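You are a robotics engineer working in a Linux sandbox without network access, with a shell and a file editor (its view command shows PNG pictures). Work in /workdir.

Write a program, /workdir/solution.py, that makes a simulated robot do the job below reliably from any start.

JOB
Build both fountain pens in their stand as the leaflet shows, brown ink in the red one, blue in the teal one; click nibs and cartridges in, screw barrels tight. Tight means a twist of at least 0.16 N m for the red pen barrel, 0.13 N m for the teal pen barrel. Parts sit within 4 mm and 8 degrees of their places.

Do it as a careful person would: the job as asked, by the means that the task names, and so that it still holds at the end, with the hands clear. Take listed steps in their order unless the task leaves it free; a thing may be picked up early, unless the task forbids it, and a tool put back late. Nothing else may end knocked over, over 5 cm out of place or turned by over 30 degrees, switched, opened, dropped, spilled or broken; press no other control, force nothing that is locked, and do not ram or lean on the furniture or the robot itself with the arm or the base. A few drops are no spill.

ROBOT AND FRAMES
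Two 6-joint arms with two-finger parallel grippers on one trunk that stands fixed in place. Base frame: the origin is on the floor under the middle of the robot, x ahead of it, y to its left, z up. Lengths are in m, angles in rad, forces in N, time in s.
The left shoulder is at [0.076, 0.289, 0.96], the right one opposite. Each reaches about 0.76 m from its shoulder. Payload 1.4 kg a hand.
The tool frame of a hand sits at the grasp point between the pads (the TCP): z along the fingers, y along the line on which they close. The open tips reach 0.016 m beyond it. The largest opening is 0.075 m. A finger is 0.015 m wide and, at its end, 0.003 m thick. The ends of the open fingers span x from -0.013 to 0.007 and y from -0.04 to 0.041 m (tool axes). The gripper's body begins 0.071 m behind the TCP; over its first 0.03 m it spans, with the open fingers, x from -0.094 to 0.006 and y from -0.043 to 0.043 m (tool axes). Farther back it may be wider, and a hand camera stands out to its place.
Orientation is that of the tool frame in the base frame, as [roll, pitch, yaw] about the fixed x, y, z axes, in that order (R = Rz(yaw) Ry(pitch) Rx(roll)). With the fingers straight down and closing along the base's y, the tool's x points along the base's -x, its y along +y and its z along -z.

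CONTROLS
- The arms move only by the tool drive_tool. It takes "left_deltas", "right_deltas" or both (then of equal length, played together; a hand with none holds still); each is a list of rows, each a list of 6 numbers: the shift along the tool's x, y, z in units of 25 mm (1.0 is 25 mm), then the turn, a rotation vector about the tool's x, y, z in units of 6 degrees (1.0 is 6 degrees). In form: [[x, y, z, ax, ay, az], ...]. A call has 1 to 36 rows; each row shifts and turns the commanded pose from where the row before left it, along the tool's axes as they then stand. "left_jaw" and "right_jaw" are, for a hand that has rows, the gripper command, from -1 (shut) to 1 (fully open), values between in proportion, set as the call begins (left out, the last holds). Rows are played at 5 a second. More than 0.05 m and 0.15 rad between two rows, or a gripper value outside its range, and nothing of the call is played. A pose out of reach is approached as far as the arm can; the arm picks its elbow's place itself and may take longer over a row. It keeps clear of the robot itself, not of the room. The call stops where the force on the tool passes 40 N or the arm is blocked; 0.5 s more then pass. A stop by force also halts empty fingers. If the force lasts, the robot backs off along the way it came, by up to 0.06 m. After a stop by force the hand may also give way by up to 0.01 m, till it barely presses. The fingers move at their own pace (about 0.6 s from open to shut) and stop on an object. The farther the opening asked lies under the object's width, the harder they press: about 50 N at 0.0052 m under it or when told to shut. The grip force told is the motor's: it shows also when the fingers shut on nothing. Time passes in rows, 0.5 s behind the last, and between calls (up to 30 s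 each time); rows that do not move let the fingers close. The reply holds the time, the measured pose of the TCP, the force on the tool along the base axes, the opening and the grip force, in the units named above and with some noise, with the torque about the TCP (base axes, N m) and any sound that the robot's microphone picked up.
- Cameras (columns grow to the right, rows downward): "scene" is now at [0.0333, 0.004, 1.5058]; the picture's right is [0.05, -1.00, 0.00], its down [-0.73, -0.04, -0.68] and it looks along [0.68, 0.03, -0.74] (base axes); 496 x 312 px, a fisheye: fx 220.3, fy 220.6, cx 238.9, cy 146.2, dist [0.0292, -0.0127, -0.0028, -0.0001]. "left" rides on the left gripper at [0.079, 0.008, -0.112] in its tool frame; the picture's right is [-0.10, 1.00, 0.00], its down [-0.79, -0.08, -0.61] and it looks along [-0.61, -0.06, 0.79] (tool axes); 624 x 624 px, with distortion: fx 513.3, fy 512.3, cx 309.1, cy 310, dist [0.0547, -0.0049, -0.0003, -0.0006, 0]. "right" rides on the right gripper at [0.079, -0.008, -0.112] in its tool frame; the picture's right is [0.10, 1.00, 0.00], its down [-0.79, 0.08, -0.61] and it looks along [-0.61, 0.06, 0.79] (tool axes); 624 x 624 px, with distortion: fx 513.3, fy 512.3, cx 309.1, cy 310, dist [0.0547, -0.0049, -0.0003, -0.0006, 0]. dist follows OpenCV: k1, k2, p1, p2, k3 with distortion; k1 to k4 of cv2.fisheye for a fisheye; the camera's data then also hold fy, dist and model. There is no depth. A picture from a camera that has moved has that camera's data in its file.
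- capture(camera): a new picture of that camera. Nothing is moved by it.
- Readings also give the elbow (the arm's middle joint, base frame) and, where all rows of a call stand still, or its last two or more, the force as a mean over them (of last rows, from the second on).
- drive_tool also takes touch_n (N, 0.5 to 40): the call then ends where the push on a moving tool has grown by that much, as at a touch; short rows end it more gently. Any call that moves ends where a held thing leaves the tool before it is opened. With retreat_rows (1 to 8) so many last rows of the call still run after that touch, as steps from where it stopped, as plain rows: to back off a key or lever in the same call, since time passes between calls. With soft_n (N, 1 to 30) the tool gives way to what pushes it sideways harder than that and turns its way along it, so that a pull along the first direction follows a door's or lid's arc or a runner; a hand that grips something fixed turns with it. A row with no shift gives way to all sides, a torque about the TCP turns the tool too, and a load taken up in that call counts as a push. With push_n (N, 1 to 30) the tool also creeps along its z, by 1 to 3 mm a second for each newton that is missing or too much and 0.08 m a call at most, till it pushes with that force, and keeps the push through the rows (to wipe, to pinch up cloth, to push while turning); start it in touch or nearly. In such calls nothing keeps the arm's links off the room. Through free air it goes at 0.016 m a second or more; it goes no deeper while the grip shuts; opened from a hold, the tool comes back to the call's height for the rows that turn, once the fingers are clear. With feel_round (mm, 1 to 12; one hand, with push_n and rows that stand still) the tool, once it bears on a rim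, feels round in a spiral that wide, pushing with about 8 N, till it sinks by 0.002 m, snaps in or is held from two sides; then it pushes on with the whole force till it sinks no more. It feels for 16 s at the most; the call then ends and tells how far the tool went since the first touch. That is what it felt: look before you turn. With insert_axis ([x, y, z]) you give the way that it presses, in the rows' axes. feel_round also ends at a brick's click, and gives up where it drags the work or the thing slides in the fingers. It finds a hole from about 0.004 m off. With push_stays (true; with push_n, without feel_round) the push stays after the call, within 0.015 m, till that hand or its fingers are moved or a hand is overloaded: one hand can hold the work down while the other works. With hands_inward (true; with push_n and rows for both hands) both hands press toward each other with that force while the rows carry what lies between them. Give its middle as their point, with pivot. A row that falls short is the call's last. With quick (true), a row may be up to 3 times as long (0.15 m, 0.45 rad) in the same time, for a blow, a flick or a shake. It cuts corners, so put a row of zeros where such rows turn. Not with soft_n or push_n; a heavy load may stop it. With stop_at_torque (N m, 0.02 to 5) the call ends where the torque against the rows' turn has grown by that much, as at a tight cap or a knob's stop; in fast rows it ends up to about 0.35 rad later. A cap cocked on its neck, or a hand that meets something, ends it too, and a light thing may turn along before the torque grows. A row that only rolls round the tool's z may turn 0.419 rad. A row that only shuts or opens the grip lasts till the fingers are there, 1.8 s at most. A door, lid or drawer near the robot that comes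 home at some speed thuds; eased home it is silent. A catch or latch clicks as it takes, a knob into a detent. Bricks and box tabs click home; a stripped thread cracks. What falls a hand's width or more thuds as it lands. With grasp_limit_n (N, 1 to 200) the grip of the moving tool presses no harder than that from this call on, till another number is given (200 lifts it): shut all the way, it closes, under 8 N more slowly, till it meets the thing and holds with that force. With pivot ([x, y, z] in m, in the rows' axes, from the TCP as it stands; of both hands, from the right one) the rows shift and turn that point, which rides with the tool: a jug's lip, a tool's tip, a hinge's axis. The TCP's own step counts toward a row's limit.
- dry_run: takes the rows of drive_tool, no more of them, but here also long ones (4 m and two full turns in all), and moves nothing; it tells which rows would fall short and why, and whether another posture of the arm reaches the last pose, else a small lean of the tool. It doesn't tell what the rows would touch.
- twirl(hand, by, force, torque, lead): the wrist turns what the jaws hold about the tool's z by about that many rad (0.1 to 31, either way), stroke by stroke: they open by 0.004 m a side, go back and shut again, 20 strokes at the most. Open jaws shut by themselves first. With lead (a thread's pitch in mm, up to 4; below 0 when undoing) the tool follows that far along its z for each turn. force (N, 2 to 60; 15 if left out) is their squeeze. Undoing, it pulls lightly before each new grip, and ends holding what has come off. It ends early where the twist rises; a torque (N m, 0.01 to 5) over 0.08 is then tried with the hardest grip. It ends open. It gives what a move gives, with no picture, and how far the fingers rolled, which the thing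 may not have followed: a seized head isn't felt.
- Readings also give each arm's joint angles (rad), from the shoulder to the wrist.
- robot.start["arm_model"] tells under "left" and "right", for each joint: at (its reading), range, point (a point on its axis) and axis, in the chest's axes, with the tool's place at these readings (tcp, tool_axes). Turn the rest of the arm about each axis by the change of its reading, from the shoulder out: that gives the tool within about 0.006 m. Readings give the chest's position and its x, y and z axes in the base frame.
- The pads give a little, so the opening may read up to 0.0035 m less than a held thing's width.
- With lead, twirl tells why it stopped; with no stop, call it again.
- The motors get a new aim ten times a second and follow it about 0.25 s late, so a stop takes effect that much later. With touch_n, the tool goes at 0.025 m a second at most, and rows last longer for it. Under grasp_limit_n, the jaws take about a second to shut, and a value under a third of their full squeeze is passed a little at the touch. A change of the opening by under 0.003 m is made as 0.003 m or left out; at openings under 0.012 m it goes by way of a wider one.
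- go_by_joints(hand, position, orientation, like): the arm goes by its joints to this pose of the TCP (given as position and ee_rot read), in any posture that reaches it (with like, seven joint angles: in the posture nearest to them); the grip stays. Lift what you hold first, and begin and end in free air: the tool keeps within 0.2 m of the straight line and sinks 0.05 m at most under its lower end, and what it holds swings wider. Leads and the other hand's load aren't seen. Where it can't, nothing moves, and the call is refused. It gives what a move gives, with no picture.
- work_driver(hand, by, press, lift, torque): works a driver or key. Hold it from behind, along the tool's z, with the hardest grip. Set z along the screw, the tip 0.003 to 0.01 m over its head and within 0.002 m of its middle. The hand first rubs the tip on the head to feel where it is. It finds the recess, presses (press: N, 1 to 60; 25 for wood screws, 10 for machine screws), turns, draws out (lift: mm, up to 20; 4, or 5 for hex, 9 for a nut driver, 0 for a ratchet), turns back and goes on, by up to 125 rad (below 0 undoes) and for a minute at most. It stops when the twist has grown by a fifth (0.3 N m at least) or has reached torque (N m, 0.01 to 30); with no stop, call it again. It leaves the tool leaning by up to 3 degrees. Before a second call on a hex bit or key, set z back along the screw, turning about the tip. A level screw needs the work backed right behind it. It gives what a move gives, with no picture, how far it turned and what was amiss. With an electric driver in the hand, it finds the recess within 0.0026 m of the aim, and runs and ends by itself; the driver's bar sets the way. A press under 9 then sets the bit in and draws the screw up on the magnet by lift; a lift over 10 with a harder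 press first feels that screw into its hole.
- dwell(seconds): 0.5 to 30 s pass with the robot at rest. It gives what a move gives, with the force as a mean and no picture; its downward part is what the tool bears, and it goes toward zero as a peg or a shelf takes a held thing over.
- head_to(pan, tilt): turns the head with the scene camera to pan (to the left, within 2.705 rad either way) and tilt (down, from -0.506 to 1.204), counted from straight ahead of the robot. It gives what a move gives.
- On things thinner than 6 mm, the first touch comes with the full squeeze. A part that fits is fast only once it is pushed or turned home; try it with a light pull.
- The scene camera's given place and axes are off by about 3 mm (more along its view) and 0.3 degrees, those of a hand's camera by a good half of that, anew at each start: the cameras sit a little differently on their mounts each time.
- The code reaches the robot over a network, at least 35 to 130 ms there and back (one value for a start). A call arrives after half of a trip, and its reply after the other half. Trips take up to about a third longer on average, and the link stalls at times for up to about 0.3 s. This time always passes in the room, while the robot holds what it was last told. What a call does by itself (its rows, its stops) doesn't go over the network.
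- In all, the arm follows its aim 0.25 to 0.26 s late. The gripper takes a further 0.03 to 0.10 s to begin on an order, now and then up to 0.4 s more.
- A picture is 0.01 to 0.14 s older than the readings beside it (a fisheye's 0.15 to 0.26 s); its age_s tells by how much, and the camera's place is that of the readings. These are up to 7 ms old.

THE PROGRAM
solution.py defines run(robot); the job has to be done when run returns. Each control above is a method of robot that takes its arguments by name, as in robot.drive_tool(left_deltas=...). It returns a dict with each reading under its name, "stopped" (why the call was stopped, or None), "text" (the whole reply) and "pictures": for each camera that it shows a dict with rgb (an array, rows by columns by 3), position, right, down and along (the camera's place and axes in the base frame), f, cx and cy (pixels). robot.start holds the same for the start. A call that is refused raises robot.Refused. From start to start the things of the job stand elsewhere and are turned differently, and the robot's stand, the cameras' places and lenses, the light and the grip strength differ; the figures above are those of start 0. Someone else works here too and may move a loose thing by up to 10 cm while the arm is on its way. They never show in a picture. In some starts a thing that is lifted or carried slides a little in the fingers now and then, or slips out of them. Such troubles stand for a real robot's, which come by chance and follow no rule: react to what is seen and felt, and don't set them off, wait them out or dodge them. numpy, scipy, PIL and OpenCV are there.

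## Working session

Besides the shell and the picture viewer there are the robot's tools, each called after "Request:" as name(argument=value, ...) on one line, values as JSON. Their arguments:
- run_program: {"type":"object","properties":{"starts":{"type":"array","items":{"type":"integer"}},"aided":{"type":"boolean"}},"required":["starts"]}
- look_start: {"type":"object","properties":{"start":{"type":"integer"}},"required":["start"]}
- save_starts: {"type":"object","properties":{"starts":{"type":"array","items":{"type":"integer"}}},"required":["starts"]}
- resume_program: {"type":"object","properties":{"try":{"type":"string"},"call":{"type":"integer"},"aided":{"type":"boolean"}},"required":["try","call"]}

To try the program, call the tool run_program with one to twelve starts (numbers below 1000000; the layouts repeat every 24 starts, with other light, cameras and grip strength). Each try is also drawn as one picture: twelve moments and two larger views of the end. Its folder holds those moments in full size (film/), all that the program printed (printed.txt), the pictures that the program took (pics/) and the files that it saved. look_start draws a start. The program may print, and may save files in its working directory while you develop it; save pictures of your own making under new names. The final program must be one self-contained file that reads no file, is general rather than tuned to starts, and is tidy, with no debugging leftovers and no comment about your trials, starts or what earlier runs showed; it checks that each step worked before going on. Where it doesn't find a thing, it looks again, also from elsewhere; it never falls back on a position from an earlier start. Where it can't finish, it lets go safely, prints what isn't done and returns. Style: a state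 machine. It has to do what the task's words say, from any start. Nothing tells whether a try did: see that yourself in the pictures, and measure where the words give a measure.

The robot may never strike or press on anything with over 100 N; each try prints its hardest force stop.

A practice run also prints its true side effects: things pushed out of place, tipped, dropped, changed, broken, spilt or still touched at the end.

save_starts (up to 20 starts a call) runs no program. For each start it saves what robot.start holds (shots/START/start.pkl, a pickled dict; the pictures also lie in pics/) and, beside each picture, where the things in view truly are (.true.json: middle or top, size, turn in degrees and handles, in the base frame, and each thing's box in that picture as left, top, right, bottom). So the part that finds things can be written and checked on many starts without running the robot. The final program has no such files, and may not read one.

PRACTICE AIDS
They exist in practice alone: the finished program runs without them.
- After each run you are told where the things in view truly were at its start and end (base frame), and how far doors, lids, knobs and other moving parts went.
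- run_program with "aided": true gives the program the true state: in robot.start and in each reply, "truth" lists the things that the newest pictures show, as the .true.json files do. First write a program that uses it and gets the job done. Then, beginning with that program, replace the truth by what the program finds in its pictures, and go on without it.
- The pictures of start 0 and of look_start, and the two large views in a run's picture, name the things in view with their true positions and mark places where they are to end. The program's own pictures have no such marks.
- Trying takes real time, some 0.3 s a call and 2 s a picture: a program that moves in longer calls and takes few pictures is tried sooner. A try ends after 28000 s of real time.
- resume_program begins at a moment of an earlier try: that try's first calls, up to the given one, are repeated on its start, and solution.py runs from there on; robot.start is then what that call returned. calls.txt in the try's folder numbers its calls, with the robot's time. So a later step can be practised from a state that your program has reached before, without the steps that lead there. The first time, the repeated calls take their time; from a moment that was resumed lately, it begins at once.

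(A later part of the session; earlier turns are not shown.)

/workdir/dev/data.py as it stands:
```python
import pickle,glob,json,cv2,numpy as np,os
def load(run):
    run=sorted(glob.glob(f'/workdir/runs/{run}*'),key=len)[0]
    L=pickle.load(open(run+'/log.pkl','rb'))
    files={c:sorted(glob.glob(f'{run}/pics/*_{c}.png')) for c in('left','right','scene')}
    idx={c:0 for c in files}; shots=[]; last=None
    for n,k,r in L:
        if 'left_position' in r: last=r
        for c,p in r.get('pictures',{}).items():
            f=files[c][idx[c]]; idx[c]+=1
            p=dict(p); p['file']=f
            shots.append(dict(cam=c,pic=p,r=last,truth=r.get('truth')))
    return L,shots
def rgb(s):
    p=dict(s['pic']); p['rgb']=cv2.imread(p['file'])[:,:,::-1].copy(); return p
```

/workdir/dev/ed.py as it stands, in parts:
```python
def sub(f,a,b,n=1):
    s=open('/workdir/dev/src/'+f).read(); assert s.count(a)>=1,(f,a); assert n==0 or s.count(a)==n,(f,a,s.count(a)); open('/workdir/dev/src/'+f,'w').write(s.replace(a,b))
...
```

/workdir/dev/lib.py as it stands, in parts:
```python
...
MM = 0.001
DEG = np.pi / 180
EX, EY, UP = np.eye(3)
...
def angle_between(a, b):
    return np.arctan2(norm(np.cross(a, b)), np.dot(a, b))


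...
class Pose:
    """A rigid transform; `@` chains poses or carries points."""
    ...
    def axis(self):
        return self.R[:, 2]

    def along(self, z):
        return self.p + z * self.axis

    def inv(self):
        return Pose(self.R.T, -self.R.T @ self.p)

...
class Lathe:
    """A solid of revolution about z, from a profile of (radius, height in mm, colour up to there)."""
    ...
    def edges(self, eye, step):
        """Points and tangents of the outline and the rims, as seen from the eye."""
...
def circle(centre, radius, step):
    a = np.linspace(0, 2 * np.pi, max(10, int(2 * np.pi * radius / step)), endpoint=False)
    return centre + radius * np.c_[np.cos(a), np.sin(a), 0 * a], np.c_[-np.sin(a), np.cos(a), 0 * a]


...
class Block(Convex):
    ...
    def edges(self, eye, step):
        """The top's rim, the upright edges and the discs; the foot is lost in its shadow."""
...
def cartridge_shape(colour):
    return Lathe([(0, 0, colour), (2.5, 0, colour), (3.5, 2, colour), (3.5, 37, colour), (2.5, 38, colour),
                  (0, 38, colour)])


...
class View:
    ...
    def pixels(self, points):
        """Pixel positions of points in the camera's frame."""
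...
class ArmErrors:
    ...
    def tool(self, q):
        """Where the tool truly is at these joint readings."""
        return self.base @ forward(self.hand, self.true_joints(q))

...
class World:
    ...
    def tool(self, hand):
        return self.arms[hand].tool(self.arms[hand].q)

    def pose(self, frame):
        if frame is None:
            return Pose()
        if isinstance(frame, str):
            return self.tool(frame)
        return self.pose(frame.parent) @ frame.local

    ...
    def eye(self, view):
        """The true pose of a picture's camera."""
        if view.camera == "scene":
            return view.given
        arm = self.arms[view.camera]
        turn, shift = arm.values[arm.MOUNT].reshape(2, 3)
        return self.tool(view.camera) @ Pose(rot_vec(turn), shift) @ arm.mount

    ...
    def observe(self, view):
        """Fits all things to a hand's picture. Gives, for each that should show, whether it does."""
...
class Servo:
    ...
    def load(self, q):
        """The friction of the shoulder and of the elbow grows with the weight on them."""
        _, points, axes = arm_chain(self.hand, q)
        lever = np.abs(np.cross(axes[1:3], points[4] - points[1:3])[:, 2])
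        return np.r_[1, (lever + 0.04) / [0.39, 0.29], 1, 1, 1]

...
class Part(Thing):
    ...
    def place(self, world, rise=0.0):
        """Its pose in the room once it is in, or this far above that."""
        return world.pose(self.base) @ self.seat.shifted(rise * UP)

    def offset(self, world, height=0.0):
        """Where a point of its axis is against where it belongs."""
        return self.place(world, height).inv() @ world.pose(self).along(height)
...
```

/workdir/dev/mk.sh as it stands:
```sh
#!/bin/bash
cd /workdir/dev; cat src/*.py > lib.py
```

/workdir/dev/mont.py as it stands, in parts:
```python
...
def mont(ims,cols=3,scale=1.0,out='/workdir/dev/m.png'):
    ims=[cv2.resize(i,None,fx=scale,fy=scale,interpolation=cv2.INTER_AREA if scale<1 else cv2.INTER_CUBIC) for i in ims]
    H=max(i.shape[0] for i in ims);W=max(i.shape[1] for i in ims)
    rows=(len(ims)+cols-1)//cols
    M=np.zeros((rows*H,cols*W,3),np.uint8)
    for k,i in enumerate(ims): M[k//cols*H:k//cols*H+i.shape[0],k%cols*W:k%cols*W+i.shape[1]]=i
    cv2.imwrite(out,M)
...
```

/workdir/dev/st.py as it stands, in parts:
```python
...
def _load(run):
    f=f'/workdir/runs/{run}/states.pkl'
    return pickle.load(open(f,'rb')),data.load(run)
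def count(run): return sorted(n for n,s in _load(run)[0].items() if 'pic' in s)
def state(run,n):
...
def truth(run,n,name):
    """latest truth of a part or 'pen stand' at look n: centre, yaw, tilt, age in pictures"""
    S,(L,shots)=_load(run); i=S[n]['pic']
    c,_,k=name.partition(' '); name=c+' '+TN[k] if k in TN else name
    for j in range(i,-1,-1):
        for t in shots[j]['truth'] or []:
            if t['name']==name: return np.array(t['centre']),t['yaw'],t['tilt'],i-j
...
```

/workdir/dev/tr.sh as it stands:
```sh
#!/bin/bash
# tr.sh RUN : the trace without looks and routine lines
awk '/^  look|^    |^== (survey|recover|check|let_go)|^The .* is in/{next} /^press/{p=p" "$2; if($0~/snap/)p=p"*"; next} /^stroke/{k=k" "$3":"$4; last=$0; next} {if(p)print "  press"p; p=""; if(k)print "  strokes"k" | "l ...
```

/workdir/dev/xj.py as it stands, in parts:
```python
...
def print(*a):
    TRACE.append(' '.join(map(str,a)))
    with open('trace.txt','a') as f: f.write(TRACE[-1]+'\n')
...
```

```bash
cd /workdir/dev; cat z.py; cat > zz.py <<'E'
"""zz.py RUN name height half n,n.. : zoom on a part's place (raw picture + overlay)"""
import sys
from st import *
from mont import mont
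run,name,h,half=sys.argv[1],sys.argv[2],float(sys.argv[3])*MM,float(sys.argv[4])*MM
ims=[]
for n in map(int,sys.argv[5].split(',')):
    w,b,v=state(run,n); p=b.N[name]
    c=p.place(w).along(h); e=w.eye(v); q=e.inv()@c; uv=v.pixels(q[None])[0]; r=half*v.focal[0]/q[2]
    im=np.clip(v.image[:,:,::-1],0,255).astype(np.uint8)
    up=v.pixels((e.inv()@(c+0.01*UP))[None])[0]-uv; a=np.arctan2(up[0],-up[1])
    S=300; k=S/(2*r); M=cv2.getRotationMatrix2D(tuple(map(float,uv)),np.degrees(a),k); M[:,2]+=S/2-uv
    o=cv2.warpAffine(im,M,(S,S),flags=cv2.INTER_CUBIC); o=np.clip(o*1.3,0,255).astype(np.uint8)
    cv2.putText(o,'%d %s'%(n,v.camera[0]),(3,15),0,.5,(0,255,255),1); ims.append(o)
mont(ims,int(sys.argv[6]) if len(sys.argv)>6 else 4,1.0)
E
cat mont.py; python zz.py 021_start0 "brown cartridge" 5 35 76,77,79,80,82,83,91,92
```

```text
# zoom on a world point in looks of a run: z.py RUN x y z halfsize_mm n...
import sys,glob,pickle,json,cv2,numpy as np
from lib import *
from mont import mont
import data
def looks(run):
    L,shots=data.load(run); d=pickle.load(open(sorted(glob.glob(f'/workdir/runs/{run}*'),key=len)[0]+'/dump.pkl','rb'))
    hs=[s for s in shots if s['cam']!='scene']
    return hs[len(hs)-len(d):],d
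def crop(shot,dump,pt,half,size=420,hand=False):
    v=View(shot['cam'],data.rgb(shot)); eye=Pose(dump[3],dump[4]); P=eye.inv()@pt; c=v.pixels(P); r=half/P[2]*v.focal[0]
    k=size/(2*r); M=np.array([[-k,0,size/2+k*c[0]],[0,-k,size/2+k*c[1]]])
    im=cv2.warpAffine(cv2.imread(shot['pic']['file']),M,(size,size),flags=cv2.INTER_CUBIC)
    return im,lambda p:(v.pixels(eye.inv()@p)@M[:,:2].T+M[:,2])
if __name__=='__main__':
    hs,d=looks(sys.argv[1]); pt=np.array(sys.argv[2:5],float); ims=[]
    for n in map(int,sys.argv[6:]):
        im,_=crop(hs[n-1],d[n-1],pt,float(sys.argv[5])*MM); cv2.putText(im,'%d %s'%(n,d[n-1][2]),(5,25),0,0.8,(0,255,255),2); ims.append(im)
    mont(ims,min(4,len(ims)))
import cv2,glob,numpy as np,sys
def mont(ims,cols=3,scale=1.0,out='/workdir/dev/m.png'):
    ims=[cv2.resize(i,None,fx=scale,fy=scale,interpolation=cv2.INTER_AREA if scale<1 else cv2.INTER_CUBIC) for i in ims]
    H=max(i.shape[0] for i in ims);W=max(i.shape[1] for i in ims)
    rows=(len(ims)+cols-1)//cols
    M=np.zeros((rows*H,cols*W,3),np.uint8)
    for k,i in enumerate(ims): M[k//cols*H:k//cols*H+i.shape[0],k%cols*W:k%cols*W+i.shape[1]]=i
    cv2.imwrite(out,M)
if __name__=='__main__':
    cols=int(sys.argv[1]);sc=float(sys.argv[2]);ims=[]
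    for f in sys.argv[3:]:
        im=cv2.imread(f)
        if 'scene' not in f and 'film' not in f: im=im[::-1,::-1].copy()
        cv2.putText(im,f.split('/')[-1][:-4],(5,25),0,0.9,(0,255,255),2); ims.append(im)
    mont(ims,cols,sc)
```

View /workdir/dev/m.png

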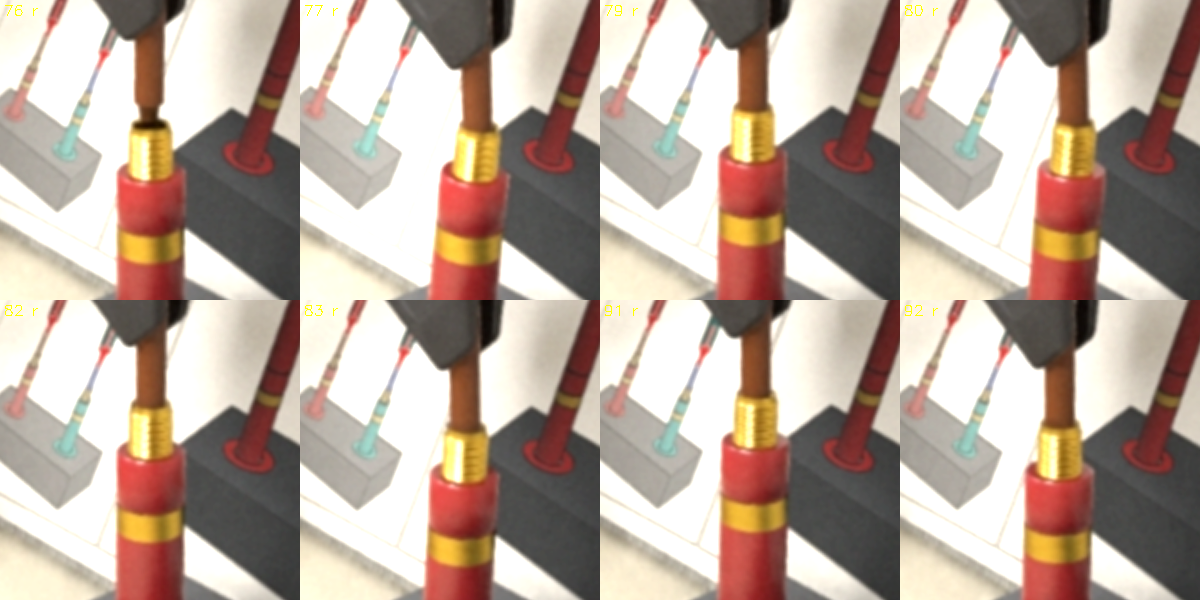

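```bash
cd /workdir/dev; cat > zz.py <<'E'
"""zz.py RUN name height half n,n.. [cols] [own] : zoom on a part's place (or on the part itself), with the model's outline"""
import sys
from st import *
from mont import mont
def zoom(run,name,h,half,n,own=False,draw=False,S=300):
    w,b,v=state(run,n); p=b.N[name]
    if draw: w.observe(v)
    c=(w.pose(p) if own else p.place(w)).along(h); e=w.eye(v); q=e.inv()@c; uv=v.pixels(q[None])[0]; r=half*v.focal[0]/q[2]
    im=np.clip(v.image[:,:,::-1],0,255).astype(np.uint8)
    up=v.pixels((e.inv()@(c+0.01*UP))[None])[0]-uv; a=np.arctan2(up[0],-up[1])
    k=S/(2*r); M=cv2.getRotationMatrix2D(tuple(map(float,uv)),np.degrees(a),k); M[:,2]+=S/2-uv
    o=cv2.warpAffine(im,M,(S,S),flags=cv2.INTER_CUBIC); o=np.clip(o*1.3,0,255).astype(np.uint8)
    if draw:
        for u in w.edges(v,w.things).uv@M[:,:2].T+M[:,2]: cv2.circle(o,tuple(np.round(u*8).astype(int)),8,(0,255,0),-1,cv2.LINE_AA,3)
    cv2.putText(o,'%d %s'%(n,v.camera[0]),(3,15),0,.5,(255,0,255),1); return o
if __name__=='__main__':
    ims=[]; name,h,half=sys.argv[1],float(sys.argv[2])*MM,float(sys.argv[3])*MM; cols=int(sys.argv[4]); fl=sys.argv[5]
    for a in sys.argv[6:]:
        run,ns=a.split(':'); run=os.path.basename(glob.glob(f'/workdir/runs/{run}')[0])
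        ims+=[zoom(run,name,h,half,int(n),'o' in fl,'d' in fl) for n in ns.split(',')]
    mont(ims,cols,1.0)
E
python zz.py "brown cartridge" 12 24 4 od 021_start0:72,73,74,76 021_start14:84,86,85 021_start21:73; grep -h -A8 '"brown ink' ../shots/0/*scene*.true.json | head -3; python -c "
import json,glob
for t in json.load(open(glob.glob('/workdir/shots/0/**/*scene*.true.json',recursive=True)[0])):
    print(t)
" 2>&1 | grep -i "brown\|nib" | cut -c1-300
```

```text
grep: ../shots/0/*scene*.true.json: No such file or directory
```

View /workdir/dev/m.png

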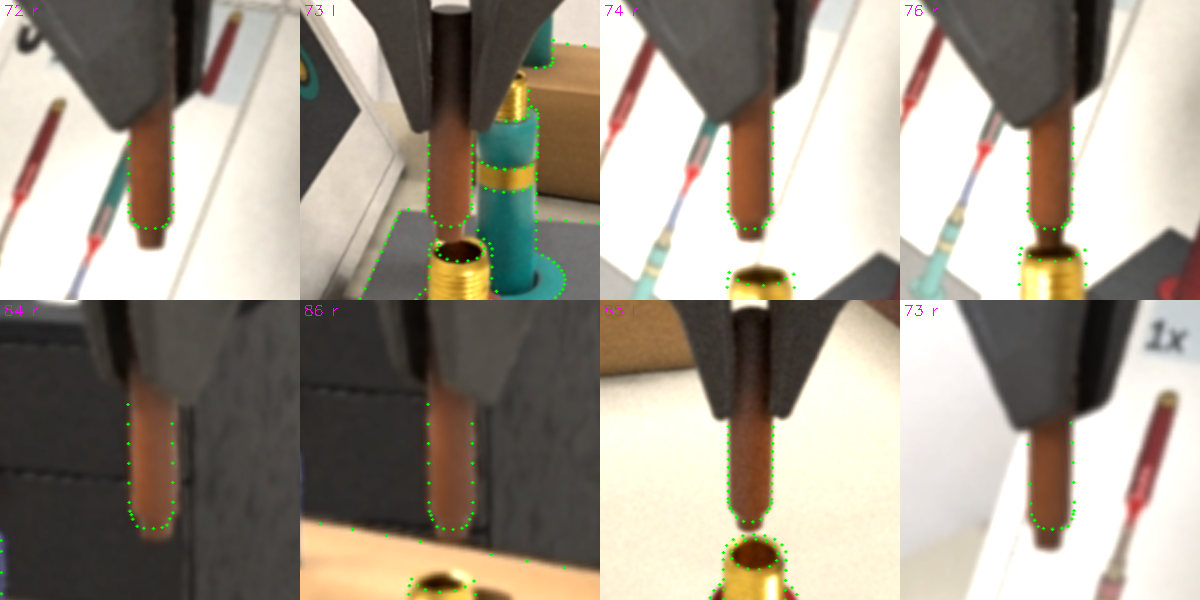

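```bash
cd /workdir/dev; python -c "
from st import *
S,(L,shots)=__import__('st')._load('021_start0')
for t in shots[S[76]['pic']]['truth']:
    if 'brown' in t['name'] or 'red n' in t['name']: print({k:t[k] for k in t if k!='box'})
for n in (72,73,74,76,77,79,80):
    w,b,v=state('021_start0',n); w.observe(v); p=b.N['brown cartridge']
    print(n,w.pose(p).along(.019)*1000,truth('021_start0',n,'brown cartridge'), p.local.p*1000)
"
```

```text
{'name': 'red nib section', 'centre': [0.574, 0.061, 0.8], 'size': [0.016, 0.016, 0.062], 'yaw': -175.0, 'tilt': 0, 'foot_top_z': [0.769, 0.831]}
{'name': 'brown ink cartridge', 'centre': [0.574, 0.061, 0.851], 'size': [0.007, 0.007, 0.038], 'yaw': -80.0, 'tilt': 2, 'foot_top_z': [0.832, 0.87]}
72 [572.72  67.29 869.42] (array([0.57, 0.06, 0.87]), -80.0, 0, 0) [14.5  -0.08 29.24]
73 [575.05  70.33 857.86] (array([0.57, 0.07, 0.85]), -79.0, 1, 0) [14.17 -0.06 29.28]
74 [575.25  69.69 857.26] (array([0.57, 0.07, 0.85]), -79.0, 1, 0) [13.76 -0.05 29.88]
76 [574.27  66.48 854.35] (array([0.57, 0.06, 0.85]), -80.0, 2, 0) [13.83 -0.06 29.22]
77 [577.34  60.89 848.74] (array([0.58, 0.06, 0.84]), -80.0, 1, 0) [14.03 -0.06 28.41]
79 [574.65  65.63 853.21] (array([0.57, 0.06, 0.85]), -80.0, 1, 0) [13.19 -0.08 28.18]
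80 [578.87  63.9  849.36] (array([0.58, 0.06, 0.84]), -80.0, 2, 0) [13.09 -0.08 27.52]
```

```bash
cd /workdir/dev; cat ed.py; python - <<'E'
from ed import *
sub('b2_parts','''    return Lathe([(0, 0, colour), (2.5, 0, colour), (3.5, 2, colour), (3.5, 37, colour), (2.5, 38, colour),
                  (0, 38, colour)])''','''    return Lathe([(0, 0, colour), (2.1, 0, colour), (2.3, 3.5, colour), (3.5, 4.5, colour), (3.5, 37.5, colour),
                  (3, 38, colour), (0, 38, colour)])''')
E
./mk.sh; cat > t1.py <<'E'
from st import *
from mont import mont
ims=[]
for run,n in [('021_start0',72),('021_start0',74),('021_start0',73),('021_start21',73),('021_start14',85),('021_start14',86),('021_start21',75),('021_start21',74)]:
    w,b,v=state(run,n); p=b.N['brown cartridge']; p.local=p.local@Pose(p=(0,0,-.003)); w.observe(v)
    S=300; half=.009;h=.005
    c=w.pose(p).along(h); e=w.eye(v); q=e.inv()@c; uv=v.pixels(q[None])[0]; r=half*v.focal[0]/q[2]
    im=np.clip(v.image[:,:,::-1],0,255).astype(np.uint8)
    up=v.pixels((e.inv()@(c+0.01*UP))[None])[0]-uv; a=np.arctan2(up[0],-up[1])
    k=S/(2*r); M=cv2.getRotationMatrix2D(tuple(map(float,uv)),np.degrees(a),k); M[:,2]+=S/2-uv
    o=cv2.warpAffine(im,M,(S,S),flags=cv2.INTER_CUBIC); o=np.clip(o*1.3,0,255).astype(np.uint8)
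    for u in w.edges(v,w.things).uv@M[:,:2].T+M[:,2]: cv2.circle(o,tuple(np.round(u*8).astype(int)),12,(0,255,0),-1,cv2.LINE_AA,3)
    ims.append(o); print(run,n,round(p.share,2),w.pose(p).along(.019)*1000,truth(run,n,'brown cartridge')[0]*1000)
mont(ims,4,1.0)
E
python t1.py
```

```text
def sub(f,a,b,n=1):
    s=open('/workdir/dev/src/'+f).read(); assert s.count(a)>=1,(f,a); assert n==0 or s.count(a)==n,(f,a,s.count(a)); open('/workdir/dev/src/'+f,'w').write(s.replace(a,b))
def cut(f,a,b,new):
    """replaces from a up to (not including) b"""
    s=open('/workdir/dev/src/'+f).read(); assert s.count(a)==1,(f,a,s.count(a)); i=s.index(a); j=s.index(b,i+1) if b else len(s); open('/workdir/dev/src/'+f,'w').write(s[:i]+new+s[j:])
021_start0 72 0.78 [572.66  67.15 866.06] [572.  62. 866.]
021_start0 74 0.62 [575.27  69.72 854.18] [575.  65. 855.]
021_start0 73 0.74 [575.24  69.59 855.77] [575.  65. 855.]
021_start21 73 0.72 [446.18  64.39 870.25] [449.  61. 868.]
021_start14 85 0.5 [408.8  111.23 856.78] [407. 109. 857.]
021_start14 86 0.45 [408.81 111.71 856.29] [407. 109. 857.]
021_start21 75 0.71 [446.95  58.21 859.68] [452.  57. 859.]
021_start21 74 0.52 [446.98  58.05 859.5 ] [452.  57. 859.]Traceback (most recent call last):
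  File "<stdin>", line 2, in <module>
  File "/workdir/dev/ed.py", line 2, in sub
    s=open('/workdir/dev/src/'+f).read(); assert s.count(a)>=1,(f,a); assert n==0 or s.count(a)==n,(f,a,s.count(a)); open('/workdir/dev/src/'+f,'w').write(s.replace(a,b))
      ~~~~^^^^^^^^^^^^^^^^^^^^^^^
FileNotFoundError: [Errno 2] No such file or directory: '/workdir/dev/src/b2_parts'
```

```bash
cd /workdir/dev; cat > ed.py <<'E'
import glob
def path(f): return glob.glob('/workdir/dev/src/'+f.replace('.py','')+'*.py')[0]
def sub(f,a,b,n=1):
    s=open(path(f)).read(); assert s.count(a)>=1,(f,a); assert n==0 or s.count(a)==n,(f,a,s.count(a)); open(path(f),'w').write(s.replace(a,b))
def cut(f,a,b,new):
    """replaces from a up to (not including) b"""
    s=open(path(f)).read(); assert s.count(a)==1,(f,a,s.count(a)); i=s.index(a); j=s.index(b,i+1) if b else len(s); open(path(f),'w').write(s[:i]+new+s[j:])
E
python - <<'E'
from ed import *
sub('b2','''    return Lathe([(0, 0, colour), (2.5, 0, colour), (3.5, 2, colour), (3.5, 37, colour), (2.5, 38, colour),
                  (0, 38, colour)])''','''    return Lathe([(0, 0, colour), (2.1, 0, colour), (2.3, 3.5, colour), (3.5, 4.5, colour), (3.5, 37.5, colour),
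                  (3, 38, colour), (0, 38, colour)])''')
E
./mk.sh; python t1.py
```

```text
021_start0 72 0.72 [572.61  67.15 865.99] [572.  62. 866.]
021_start0 74 0.75 [575.27  69.74 854.25] [575.  65. 855.]
021_start0 73 0.72 [575.11  70.43 854.54] [575.  65. 855.]
021_start21 73 0.58 [445.25  62.49 868.55] [449.  61. 868.]
021_start14 85 0.62 [408.92 111.51 856.24] [407. 109. 857.]
021_start14 86 0.63 [408.84 111.83 856.54] [407. 109. 857.]
021_start21 75 0.8 [446.99  58.3  859.67] [452.  57. 859.]
021_start21 74 0.53 [447.05  58.18 859.23] [452.  57. 859.]
```

View /workdir/dev/m.png

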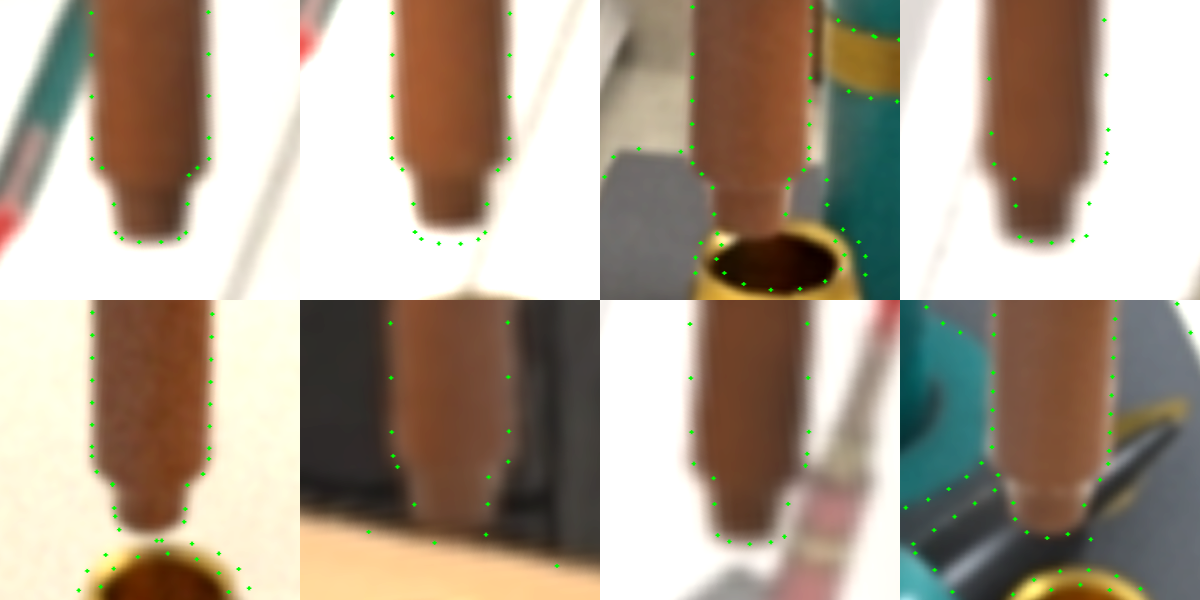

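```bash
cd /workdir/dev; python - <<'E'
from ed import *
sub('b2','(2.1, 0, colour), (2.3, 3.5, colour), (3.5, 4.5, colour)','(2, 0, colour), (2.3, 3.2, colour), (3.5, 4.2, colour)')
E
./mk.sh; ./tr.sh 021_start21 330 | head -24; grep -n "insert teal nib" -A24 ../runs/021_start21/trace.txt | cut -c1-130 | tail -32
```

```text
pick red cap @6
insert red cap @15 ; lowered [-0.78  1.36  3.99] ; check red cap [-0.09  0.16  0.87]
pick teal cap @36
insert teal cap @47 ; lowered [0.22 0.21 4.23] ; check teal cap [ 0.25  0.25 -0.33]
pick red nib @69 ; red nib: it is not to be seen in the fingers
insert red nib @92 ; lowered [ 2.02 -1.53 19.13] ; check red nib [-0.03 -0.09  0.29]
press red nib @114 ;   press 5 9 13* ; check red nib [ 0.34 -0.09 -1.33]
pick teal nib @134
insert teal nib @144
lay teal nib @144
pick teal nib @155 ; teal nib: it is not to be seen in the fingers
insert teal nib @179 ; lowered [ 1.27  0.37 40.3 ] ; lowered [-2.49 -0.79 18.5 ] ; teal nib: it is not in its place
pick teal nib @228 ; teal nib: there is no grip on it
pick teal nib @232 ; teal nib: there is no grip on it
pick teal nib @236 ; teal nib: there is no grip on it
pick teal nib @240 ; teal nib: there is no grip on it
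pick teal nib @244 ; teal nib: there is no grip on it
pick teal nib @248 ; teal nib: there is no grip on it
pick teal nib @252 ; teal nib: there is no grip on it
pick brown ink @256
insert brown ink @276 ; lowered [-0.84 -0.51  8.74] ; lowered [-3.34 -3.17  7.83] ; lowered [-2.44 -4.25  9.08] ; lowered [-0.68 -2.42  8.73] ; lowered [-1.99 -3.27  9.95] ; lowered [-4.96 -2.19  9.9 ] ; brown ink: it does not find its way in
insert brown ink @342 ; brown ink: the red nib is not where it was
insert brown ink @358 ; brown ink: the red nib is not where it was
95-  look 50 r d [-0.5 -0.3  1.2] sta:82 teacap:50 blucar:100 redbar:100
96-  look 51 r d [-1.5 -0.3  0.5] teanib:52 sta:87 teacap:65
97-  look 52 r d [-0.4 -0.2  0.2] teanib:38 sta:94
98-  look 53 r d [-0.5 -1.   0.3] sta:89 teanib:48 redcap:91 teacap:77
99-teal nib section: it is not to be seen in the fingers
100-== recover teal nib section  call 173 t 300 cpu 24
101-== survey teal nib section  call 176 t 304 cpu 24
102:== insert teal nib section  call 179 t 312 cpu 25
103-  look 54 r d [-0.9  0.2 -0.3] teanib:60 sta:87 rednib:66 teabar:90 teacap:47 hol:100
104-  look 55 l d [0.7 1.6 0.7] sta:100 teacap:70 teabar:86 rednib:73 hol:88 redcap:61 teanib:92
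105-  look 56 r d [-1.2 -0.9 -0.7] teanib:48 sta:61 rednib:58 teabar:85 hol:100 teacap:61
106-  look 57 l d [-0.7  0.3 -0. ] sta:100 rednib:78 teacap:65 teabar:88 redcap:61 hol:85 teanib:92
107-  look 58 r d [-0.7 -0.3 -0.4] teanib:52 rednib:72 sta:61 teabar:80 hol:95 teacap:57
108-  look 59 l d [-0.8  0.2  0. ] sta:100 rednib:78 teacap:66 teabar:83 redcap:62 hol:76
109-  look 60 l d [-0.6 -0.1  0.1] sta:96 rednib:78 teabar:86 teacap:11 redcap:78 hol:86 teanib:78
110-lowered [ 1.27  0.37 40.3 ]
111-  look 61 r d [-0.2 -1.1 -1.8] teanib:57 sta:70 rednib:70 teabar:78 hol:100 teacap:30
112-  look 62 l d [-0.6  0.4  0.1] sta:96 rednib:80 teacap:62 teabar:86 redcap:65 hol:80
113-  look 63 l d [-1.   0.2  0.1] sta:96 rednib:78 teabar:86 redcap:78 teacap:19
114-lowered [-2.49 -0.79 18.5 ]
115-== check teal nib section  call 210 t 363 cpu 30
116-  look 64 l d [-0.9  0.3 -0. ] sta:92 rednib:79 teabar:86 redcap:71 teanib:10 hol:80 teacap:82 brocar:94
117-  look 65 r d [-1.3  0.4  1.2] sta:72 teanib:19 rednib:69
118-  look 66 r d [-1.2 -2.4 -0.4] sta:97 teanib:33 teacap:75 rednib:71 redbar:88 redcap:83 hol:100
119-  look 67 l d [-1.   0.7  0.5] rednib:65 sta:72 teanib:26 teacap:68 hol:97 teabar:100 redcap:93
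120-teal nib section: it is not in its place
121-== recover teal nib section  call 217 t 383 cpu 32
122-== survey teal nib section  call 223 t 392 cpu 32
123-== pick teal nib section  call 228 t 409 cpu 33
124-teal nib section: there is no grip on it
125-== recover teal nib section  call 228 t 409 cpu 35
126-== survey teal nib section  call 230 t 414 cpu 35
```

```bash
cd /workdir/dev; python zz.py "teal nib section" 55 55 4 d 021_start21:57,58,59,60,61,62,63,64; python -c "
from st import *
for n in (57,58,59,60,61,62,63,64):
    w,b,v=state('021_start21',n); w.observe(v); p=b.N['teal nib section']
    t=truth('021_start21',n,'teal nib section'); c=truth('021_start21',n,'teal cap')
    print(n,(w.pose(p).along(.031)-w.pose(p.base).along(.03))*1000,(t[0]-c[0])*1000,t[1:],c[1:], 'tool tilt',angle_between(w.tool('right').axis,-UP)/DEG, p.offset(w)*1000)
"
```

```text
57 [-0.93 -1.98 65.19] [-1. -2. 65.] (145.0, 1, 0) (-4.0, 0, 0) tool tilt 54.269931356301605 [-2.57  0.16 43.21]
58 [ 0.55  0.77 65.79] [ 0.  0. 65.] (144.0, 1, 0) (-4.0, 0, 0) tool tilt 55.59117811560264 [ 1.32 -0.32 43.79]
59 [ 2.18 -0.74 63.84] [ 0.  0. 65.] (144.0, 1, 0) (-4.0, 0, 0) tool tilt 55.57616749767029 [-1.58 -5.14 42.04]
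60 [ 0.03  1.19 62.18] [-1.  0. 61.] (147.0, 7, 0) (-3.0, 5, 0) tool tilt 52.27333014576154 [ 1.19  0.28 40.18]
61 [-0.03 -0.85 63.47] [ 1. -1. 60.] (147.0, 8, 0) (-2.0, 0, 0) tool tilt 51.76897670851989 [-0.77  0.29 41.48]
62 [ 3.34 -4.38 60.12] [ 0. -1. 60.] (147.0, 8, 0) (-2.0, 0, 0) tool tilt 51.74232011471549 [-5.38 -6.07 38.29]
63 [ 0.57 -2.33 40.48] [-7.  2. 41.] (147.0, 13, 0) (1.0, 4, 0) tool tilt 46.75533892535904 [-2.48 -0.77 18.5 ]
64 [ 0.21 -0.51 23.29] [-1. 35.  2.] (115.0, 90, 0) (3.0, 0, 0) tool tilt 46.659873403082756 [-0.  -0.   1.3]
```

View /workdir/dev/m.png

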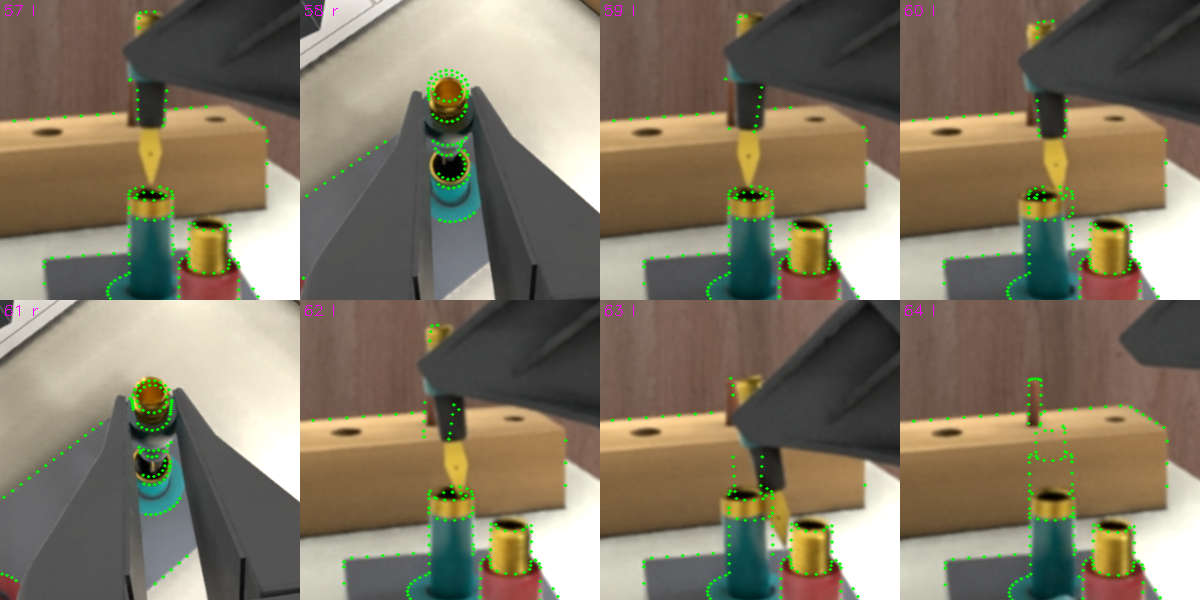

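```bash
cd /workdir/dev; cat src/c_vision.py; sed -n 318,352p src/d_world.py; python -c "
from st import *
for n in (53,54,55,56,57,58,59,60):
    w,b,v=state('021_start21',n); p=b.N['teal nib section']; o=p.offset(w)*1000; ne=len(w.edges(v,[p])); a=p.local.axis.copy(); sd=np.sqrt(np.diag(w.cov[p.slot,p.slot]))*[57,57,57,1e3,1e3,1e3]; s=w.observe(v)
    print(n,v.camera[0],ne,s.get(p),o,p.offset(w)*1000,'%.1f %.1f'%(np.degrees(np.arctan2(a[0],-a[2])),np.degrees(np.arctan2(p.local.axis[0],-p.local.axis[2]))),sd)
"
```

```text
# ---------------------------------------------------------------------------------------------
# Pictures
# ---------------------------------------------------------------------------------------------

# For each colour its weight, mean and spread over log(R/G), log(B/G) and the log of the brightness against
# that of the picture's bright parts. In the head's coarse pictures small things blend with what is behind them.
HAND_COLOURS = {
    RED: (1.0, (1.00, -0.05, -0.45), (0.25, 0.13, 0.40)),
    TEAL: (1.0, (-0.80, -0.02, -0.55), (0.30, 0.10, 0.40)),
    BLUE: (1.0, (-0.25, 0.80, -0.40), (0.18, 0.28, 0.40)),
    BROWN: (0.5, (0.54, -0.52, -0.65), (0.09, 0.15, 0.30)),
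    GOLD: (0.6, (0.24, -0.95, -0.40), (0.09, 0.25, 0.45)),
    WOOD: (1.0, (0.25, -0.41, -0.33), (0.07, 0.10, 0.35)),
    GREY: (1.0, (-0.01, 0.02, -0.70), (0.06, 0.08, 0.22)),
    BLACK: (1.3, (0.01, 0.00, -1.55), (0.09, 0.11, 0.42)),
    PALE: (2.0, (0.02, -0.08, -0.08), (0.05, 0.08, 0.19)),
}
HEAD_COLOURS = {
    RED: (1.0, (0.68, -0.18, -0.55), (0.18, 0.15, 0.25)),
    TEAL: (1.0, (-0.40, -0.10, -0.62), (0.16, 0.09, 0.25)),
    BLUE: (0.3, (0.16, 0.15, -0.72), (0.09, 0.13, 0.20)),
    BROWN: (0.1, (0.38, -0.56, -0.60), (0.06, 0.09, 0.14)),
    GOLD: (0.1, (0.11, -0.42, -0.42), (0.07, 0.12, 0.20)),
    WOOD: (1.0, (0.25, -0.42, -0.36), (0.06, 0.08, 0.25)),
    GREY: (1.0, (-0.01, -0.01, -0.78), (0.05, 0.07, 0.20)),
    BLACK: (1.0, (0.03, -0.10, -1.35), (0.12, 0.13, 0.35)),
    PALE: (2.0, (0.03, -0.10, -0.10), (0.05, 0.08, 0.19)),
}
EDGE_REACH = 2.5


def bilinear(image, uv):
    """The image at pixel positions of any shape; the border is repeated."""
    flat = uv.reshape(-1, 2).astype(np.float32)
    padded = np.zeros((-(-len(flat) // 1024) * 1024 + 1024, 2), np.float32)
    padded[:len(flat)] = flat
    out = cv2.remap(image, padded.reshape(-1, 1024, 2), None, cv2.INTER_LINEAR, borderMode=cv2.BORDER_REPLICATE)
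    return out.reshape(len(padded), -1)[:len(flat)].reshape(uv.shape[:-1] + image.shape[2:])


class View:
    """A picture, its lens, and for each pixel how likely it shows each colour."""

    def __init__(self, camera, picture):
        self.camera = camera
        self.fisheye = picture.get("model") == "fisheye"
        self.image = cv2.GaussianBlur(picture["rgb"].astype(np.float32), (0, 0), 0.4 if self.fisheye else 0.7)
        self.size = np.array(self.image.shape[1::-1])
        axes = np.array([picture["right"], picture["down"], picture["along"]], float).T
        self.given = Pose(Rotation.from_matrix(axes).as_matrix(), picture["position"])
        self.focal = np.array([picture["f"], picture.get("fy", picture["f"])], float)
        self.middle = np.array([picture["cx"], picture["cy"]], float)
        self.dist = np.array(picture["dist"], float)
        self.features = self.colour_features()
        self.likely = self.classify()
        self.blurred = {}

    def colour_features(self):
        log = np.log(self.image + 10)
        bright = log.max(2)
        rg, bg = log[..., 0] - log[..., 1], log[..., 2] - log[..., 1]
        plain = (np.abs(rg) < 0.2) & (np.abs(bg + 0.05) < 0.27)
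        level = np.percentile(bright[plain], 88) if plain.any() else bright.max()
        pale = plain & (bright > level - 0.3)
        cast = (np.median(rg[pale]) - 0.02, np.median(bg[pale]) + 0.06) if pale.any() else (0, 0)
        return np.dstack([rg - cast[0], bg - cast[1], bright - level]).astype(np.float32)

    def classify(self):
        likely = np.zeros((PALE + 1,) + self.image.shape[:2], np.float32)
        planes = cv2.split(self.features)
        for colour, (weight, mean, spread) in (HEAD_COLOURS if self.fisheye else HAND_COLOURS).items():
            square = sum(((plane - np.float32(m)) / np.float32(s)) ** 2 for plane, m, s in zip(planes, mean, spread))
            likely[colour] = np.float32(weight / np.prod(spread)) / (1 + square / 8) ** 5
        return likely / likely.sum(0)

    def colour_map(self, colour, blur=0):
        if blur and (colour, blur) not in self.blurred:
            self.blurred[colour, blur] = cv2.GaussianBlur(self.likely[colour], (0, 0), blur)
        return self.blurred[colour, blur] if blur else self.likely[colour]

    def shows(self, colours, uv, blur=0):
        """How likely each pixel shows its colour; the colours go with the last index but one of uv."""
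        out = np.zeros(uv.shape[:-1], np.float32)
        for colour in np.unique(colours[colours >= 0]):
            these = colours == colour
            out[..., these] = bilinear(self.colour_map(colour, blur), uv[..., these, :])
        return out

    def pixels(self, points):
        """Pixel positions of points in the camera's frame."""
        z = np.maximum(points[..., 2], 1e-3)
        x, y, k = points[..., 0] / z, points[..., 1] / z, self.dist
        r2 = x * x + y * y
        if self.fisheye:
            r = np.sqrt(r2) + 1e-12
            t = np.arctan(r)
            gain = t * (1 + t ** 2 * (k[0] + t ** 2 * (k[1] + t ** 2 * (k[2] + t ** 2 * k[3])))) / r
            u, v = x * gain, y * gain
        else:
            r2 = np.minimum(r2, 2)
            gain = 1 + r2 * (k[0] + r2 * (k[1] + r2 * k[4]))
            u = x * gain + 2 * k[2] * x * y + k[3] * (r2 + 2 * x * x)
            v = y * gain + 2 * k[3] * x * y + k[2] * (r2 + 2 * y * y)
        return np.stack([u, v], -1) * self.focal + self.middle

    def rays(self, uv):
        """Directions, in the camera's frame, of pixel positions."""
        K = np.array([[self.focal[0], 0, self.middle[0]], [0, self.focal[1], self.middle[1]], [0, 0, 1]])
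        undistort = cv2.fisheye.undistortPoints if self.fisheye else cv2.undistortPoints
        xy = undistort(np.asarray(uv, float).reshape(-1, 1, 2), K, self.dist).reshape(-1, 2)
        return unit(np.c_[xy, np.ones(len(xy))])

    def inside(self, uv, border=3):
        return ((uv > border) & (uv < self.size - 1 - border)).all(-1)

    def edge_score(self, edges, uv, reach, blur=0):
        """From -1 to 1: how well the colours on both sides of each edge are the expected ones."""
        before, behind = uv - reach * edges.normal, uv + reach * edges.normal
        inner = self.shows(edges.inner, before, blur) - self.shows(edges.inner, behind, blur)
        outer = self.shows(edges.outer, behind, blur) - self.shows(edges.outer, before, blur)
        return np.where(edges.outer >= 0, (inner + outer) / 2, inner)

    def find_edges(self, edges, width):
        """How far along its normal each edge lies in the picture, and whether it was found."""
        offsets = np.arange(-width - 0.5, width + 0.6, 0.5)
        uv = edges.uv + offsets[:, None, None] * edges.normal
        step = norm(bilinear(self.image, uv + 0.75 * edges.normal) - bilinear(self.image, uv - 0.75 * edges.normal))
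        fits = self.edge_score(edges, uv, EDGE_REACH)
        peak = (step[1:-1] >= step[:-2]) & (step[1:-1] >= step[2:])
        worth = peak * np.sqrt(step[1:-1]) * (fits[1:-1] + 0.1) * (1 - 0.4 * (offsets[1:-1, None] / width) ** 2)
        i, k = worth.argmax(0) + 1, np.arange(len(edges.uv))
        a, b, c = step[i - 1, k], step[i, k], step[i + 1, k]
        shift = offsets[i] + 0.25 * np.clip((a - c) / np.minimum(a - 2 * b + c, -1e-6), -2, 2)
        return shift, (worth.max(0) > 0) & (fits[i, k] > 0.12) & (b > 6)


    def search(self, view, edges):
        """The change of the filter's values, within their doubt, that best lays the edges on their colours."""
        edges = edges.where(slice(None, None, max(1, len(edges) // 160)))
        root = np.linalg.cholesky(self.cov + 1e-16 * np.eye(len(self.cov)))
        moves, sizes, ways = np.linalg.svd(edges.motion.reshape(-1, len(root)) @ root, full_matrices=False)
        k = int(np.clip((sizes / np.sqrt(len(edges)) > 0.7).sum(), 2, 7))
        moves = moves[:, :k] * sizes[:k]
        mean, cov = np.zeros(k), 1.8 * np.eye(k)
        for turn in range(11):
            tries = self.random.multivariate_normal(mean, cov, 1200 if turn == 0 else 300)
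            wander = np.sqrt(((moves @ cov) * moves).sum(1).mean())
            blur = 8 if wander > 25 else 4 if wander > 8 else 2 if wander > 3 else 1
            uv = edges.uv + (tries @ moves.T).reshape(len(tries), -1, 2)
            score = (view.edge_score(edges, uv, max(EDGE_REACH, 1.2 * blur), blur) * view.inside(uv, 0)).mean(1)
            best = tries[np.argsort(0.002 * (tries ** 2).sum(1) - score)[:20]]
            mean, cov = best.mean(0), 0.75 * np.cov(best.T) + 0.25 * cov
        return root @ ways[:k].T @ mean

    def refine(self, view, things, delta, widths):
        """Iterated Kalman update on the things' edges, begun `delta` away from the prior."""
        self.correct(delta)
        n = len(self.cov)
        root = np.linalg.cholesky(self.cov + 1e-16 * np.eye(n))
        normal_matrix = None
        for width in widths:
            edges = self.edges(view, things)
            if len(edges) < 6:
                break
            shift, found = view.find_edges(edges, width)
            owners, group, counts = np.unique(edges.owner, return_inverse=True, return_counts=True)
            H = np.einsum("ik,ikj->ij", edges.normal, edges.motion)
            # Besides, each thing's edges may be a little too wide, and shifted, in each picture.
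            member = np.eye(len(owners))[group]
            A = np.hstack([H @ root, 0.3 * member, 0.1 * member * edges.normal[:, :1], 0.1 * member * edges.normal[:, 1:]])
            target = shift + H @ delta
53 r 59 False [56.95 78.69 17.19] [56.59 77.97 17.23] 54.8 54.7 [2.62 4.99 1.93 2.71 0.15 2.64]
54 r 59 False [-0.54  0.3  56.6 ] [ 0.37  1.72 56.27] 54.7 54.7 [ 2.63 13.54  1.96  6.87  0.22  6.85]
55 l 15 False [-1.37 -6.56 54.96] [-1.1  -6.9  54.92] 46.9 46.9 [2.18 0.89 1.97 0.86 0.15 1.26]
56 r 56 False [-0.75  0.63 44.57] [-1.62  1.48 44.09] 54.8 54.8 [2.2  1.34 1.99 0.87 0.21 0.85]
57 l 13 True [-1.56  1.75 44.13] [-2.57  0.16 43.21] 54.8 52.7 [ 2.22 12.01  2.01  6.06  0.26  6.06]
58 r 60 False [ 1.43 -0.77 44.46] [ 1.32 -0.32 43.79] 55.9 55.9 [2.22 1.35 2.01 0.73 0.26 0.77]
59 l 10 None [-1.58 -5.11 42.08] [-1.58 -5.14 42.04] 49.6 49.6 [2.18 0.65 2.   0.82 0.14 1.22]
60 l 14 True [-2.75 -6.24 36.61] [ 1.19  0.28 40.18] 49.6 52.2 [2.19 2.09 2.   1.29 0.15 1.58]
```

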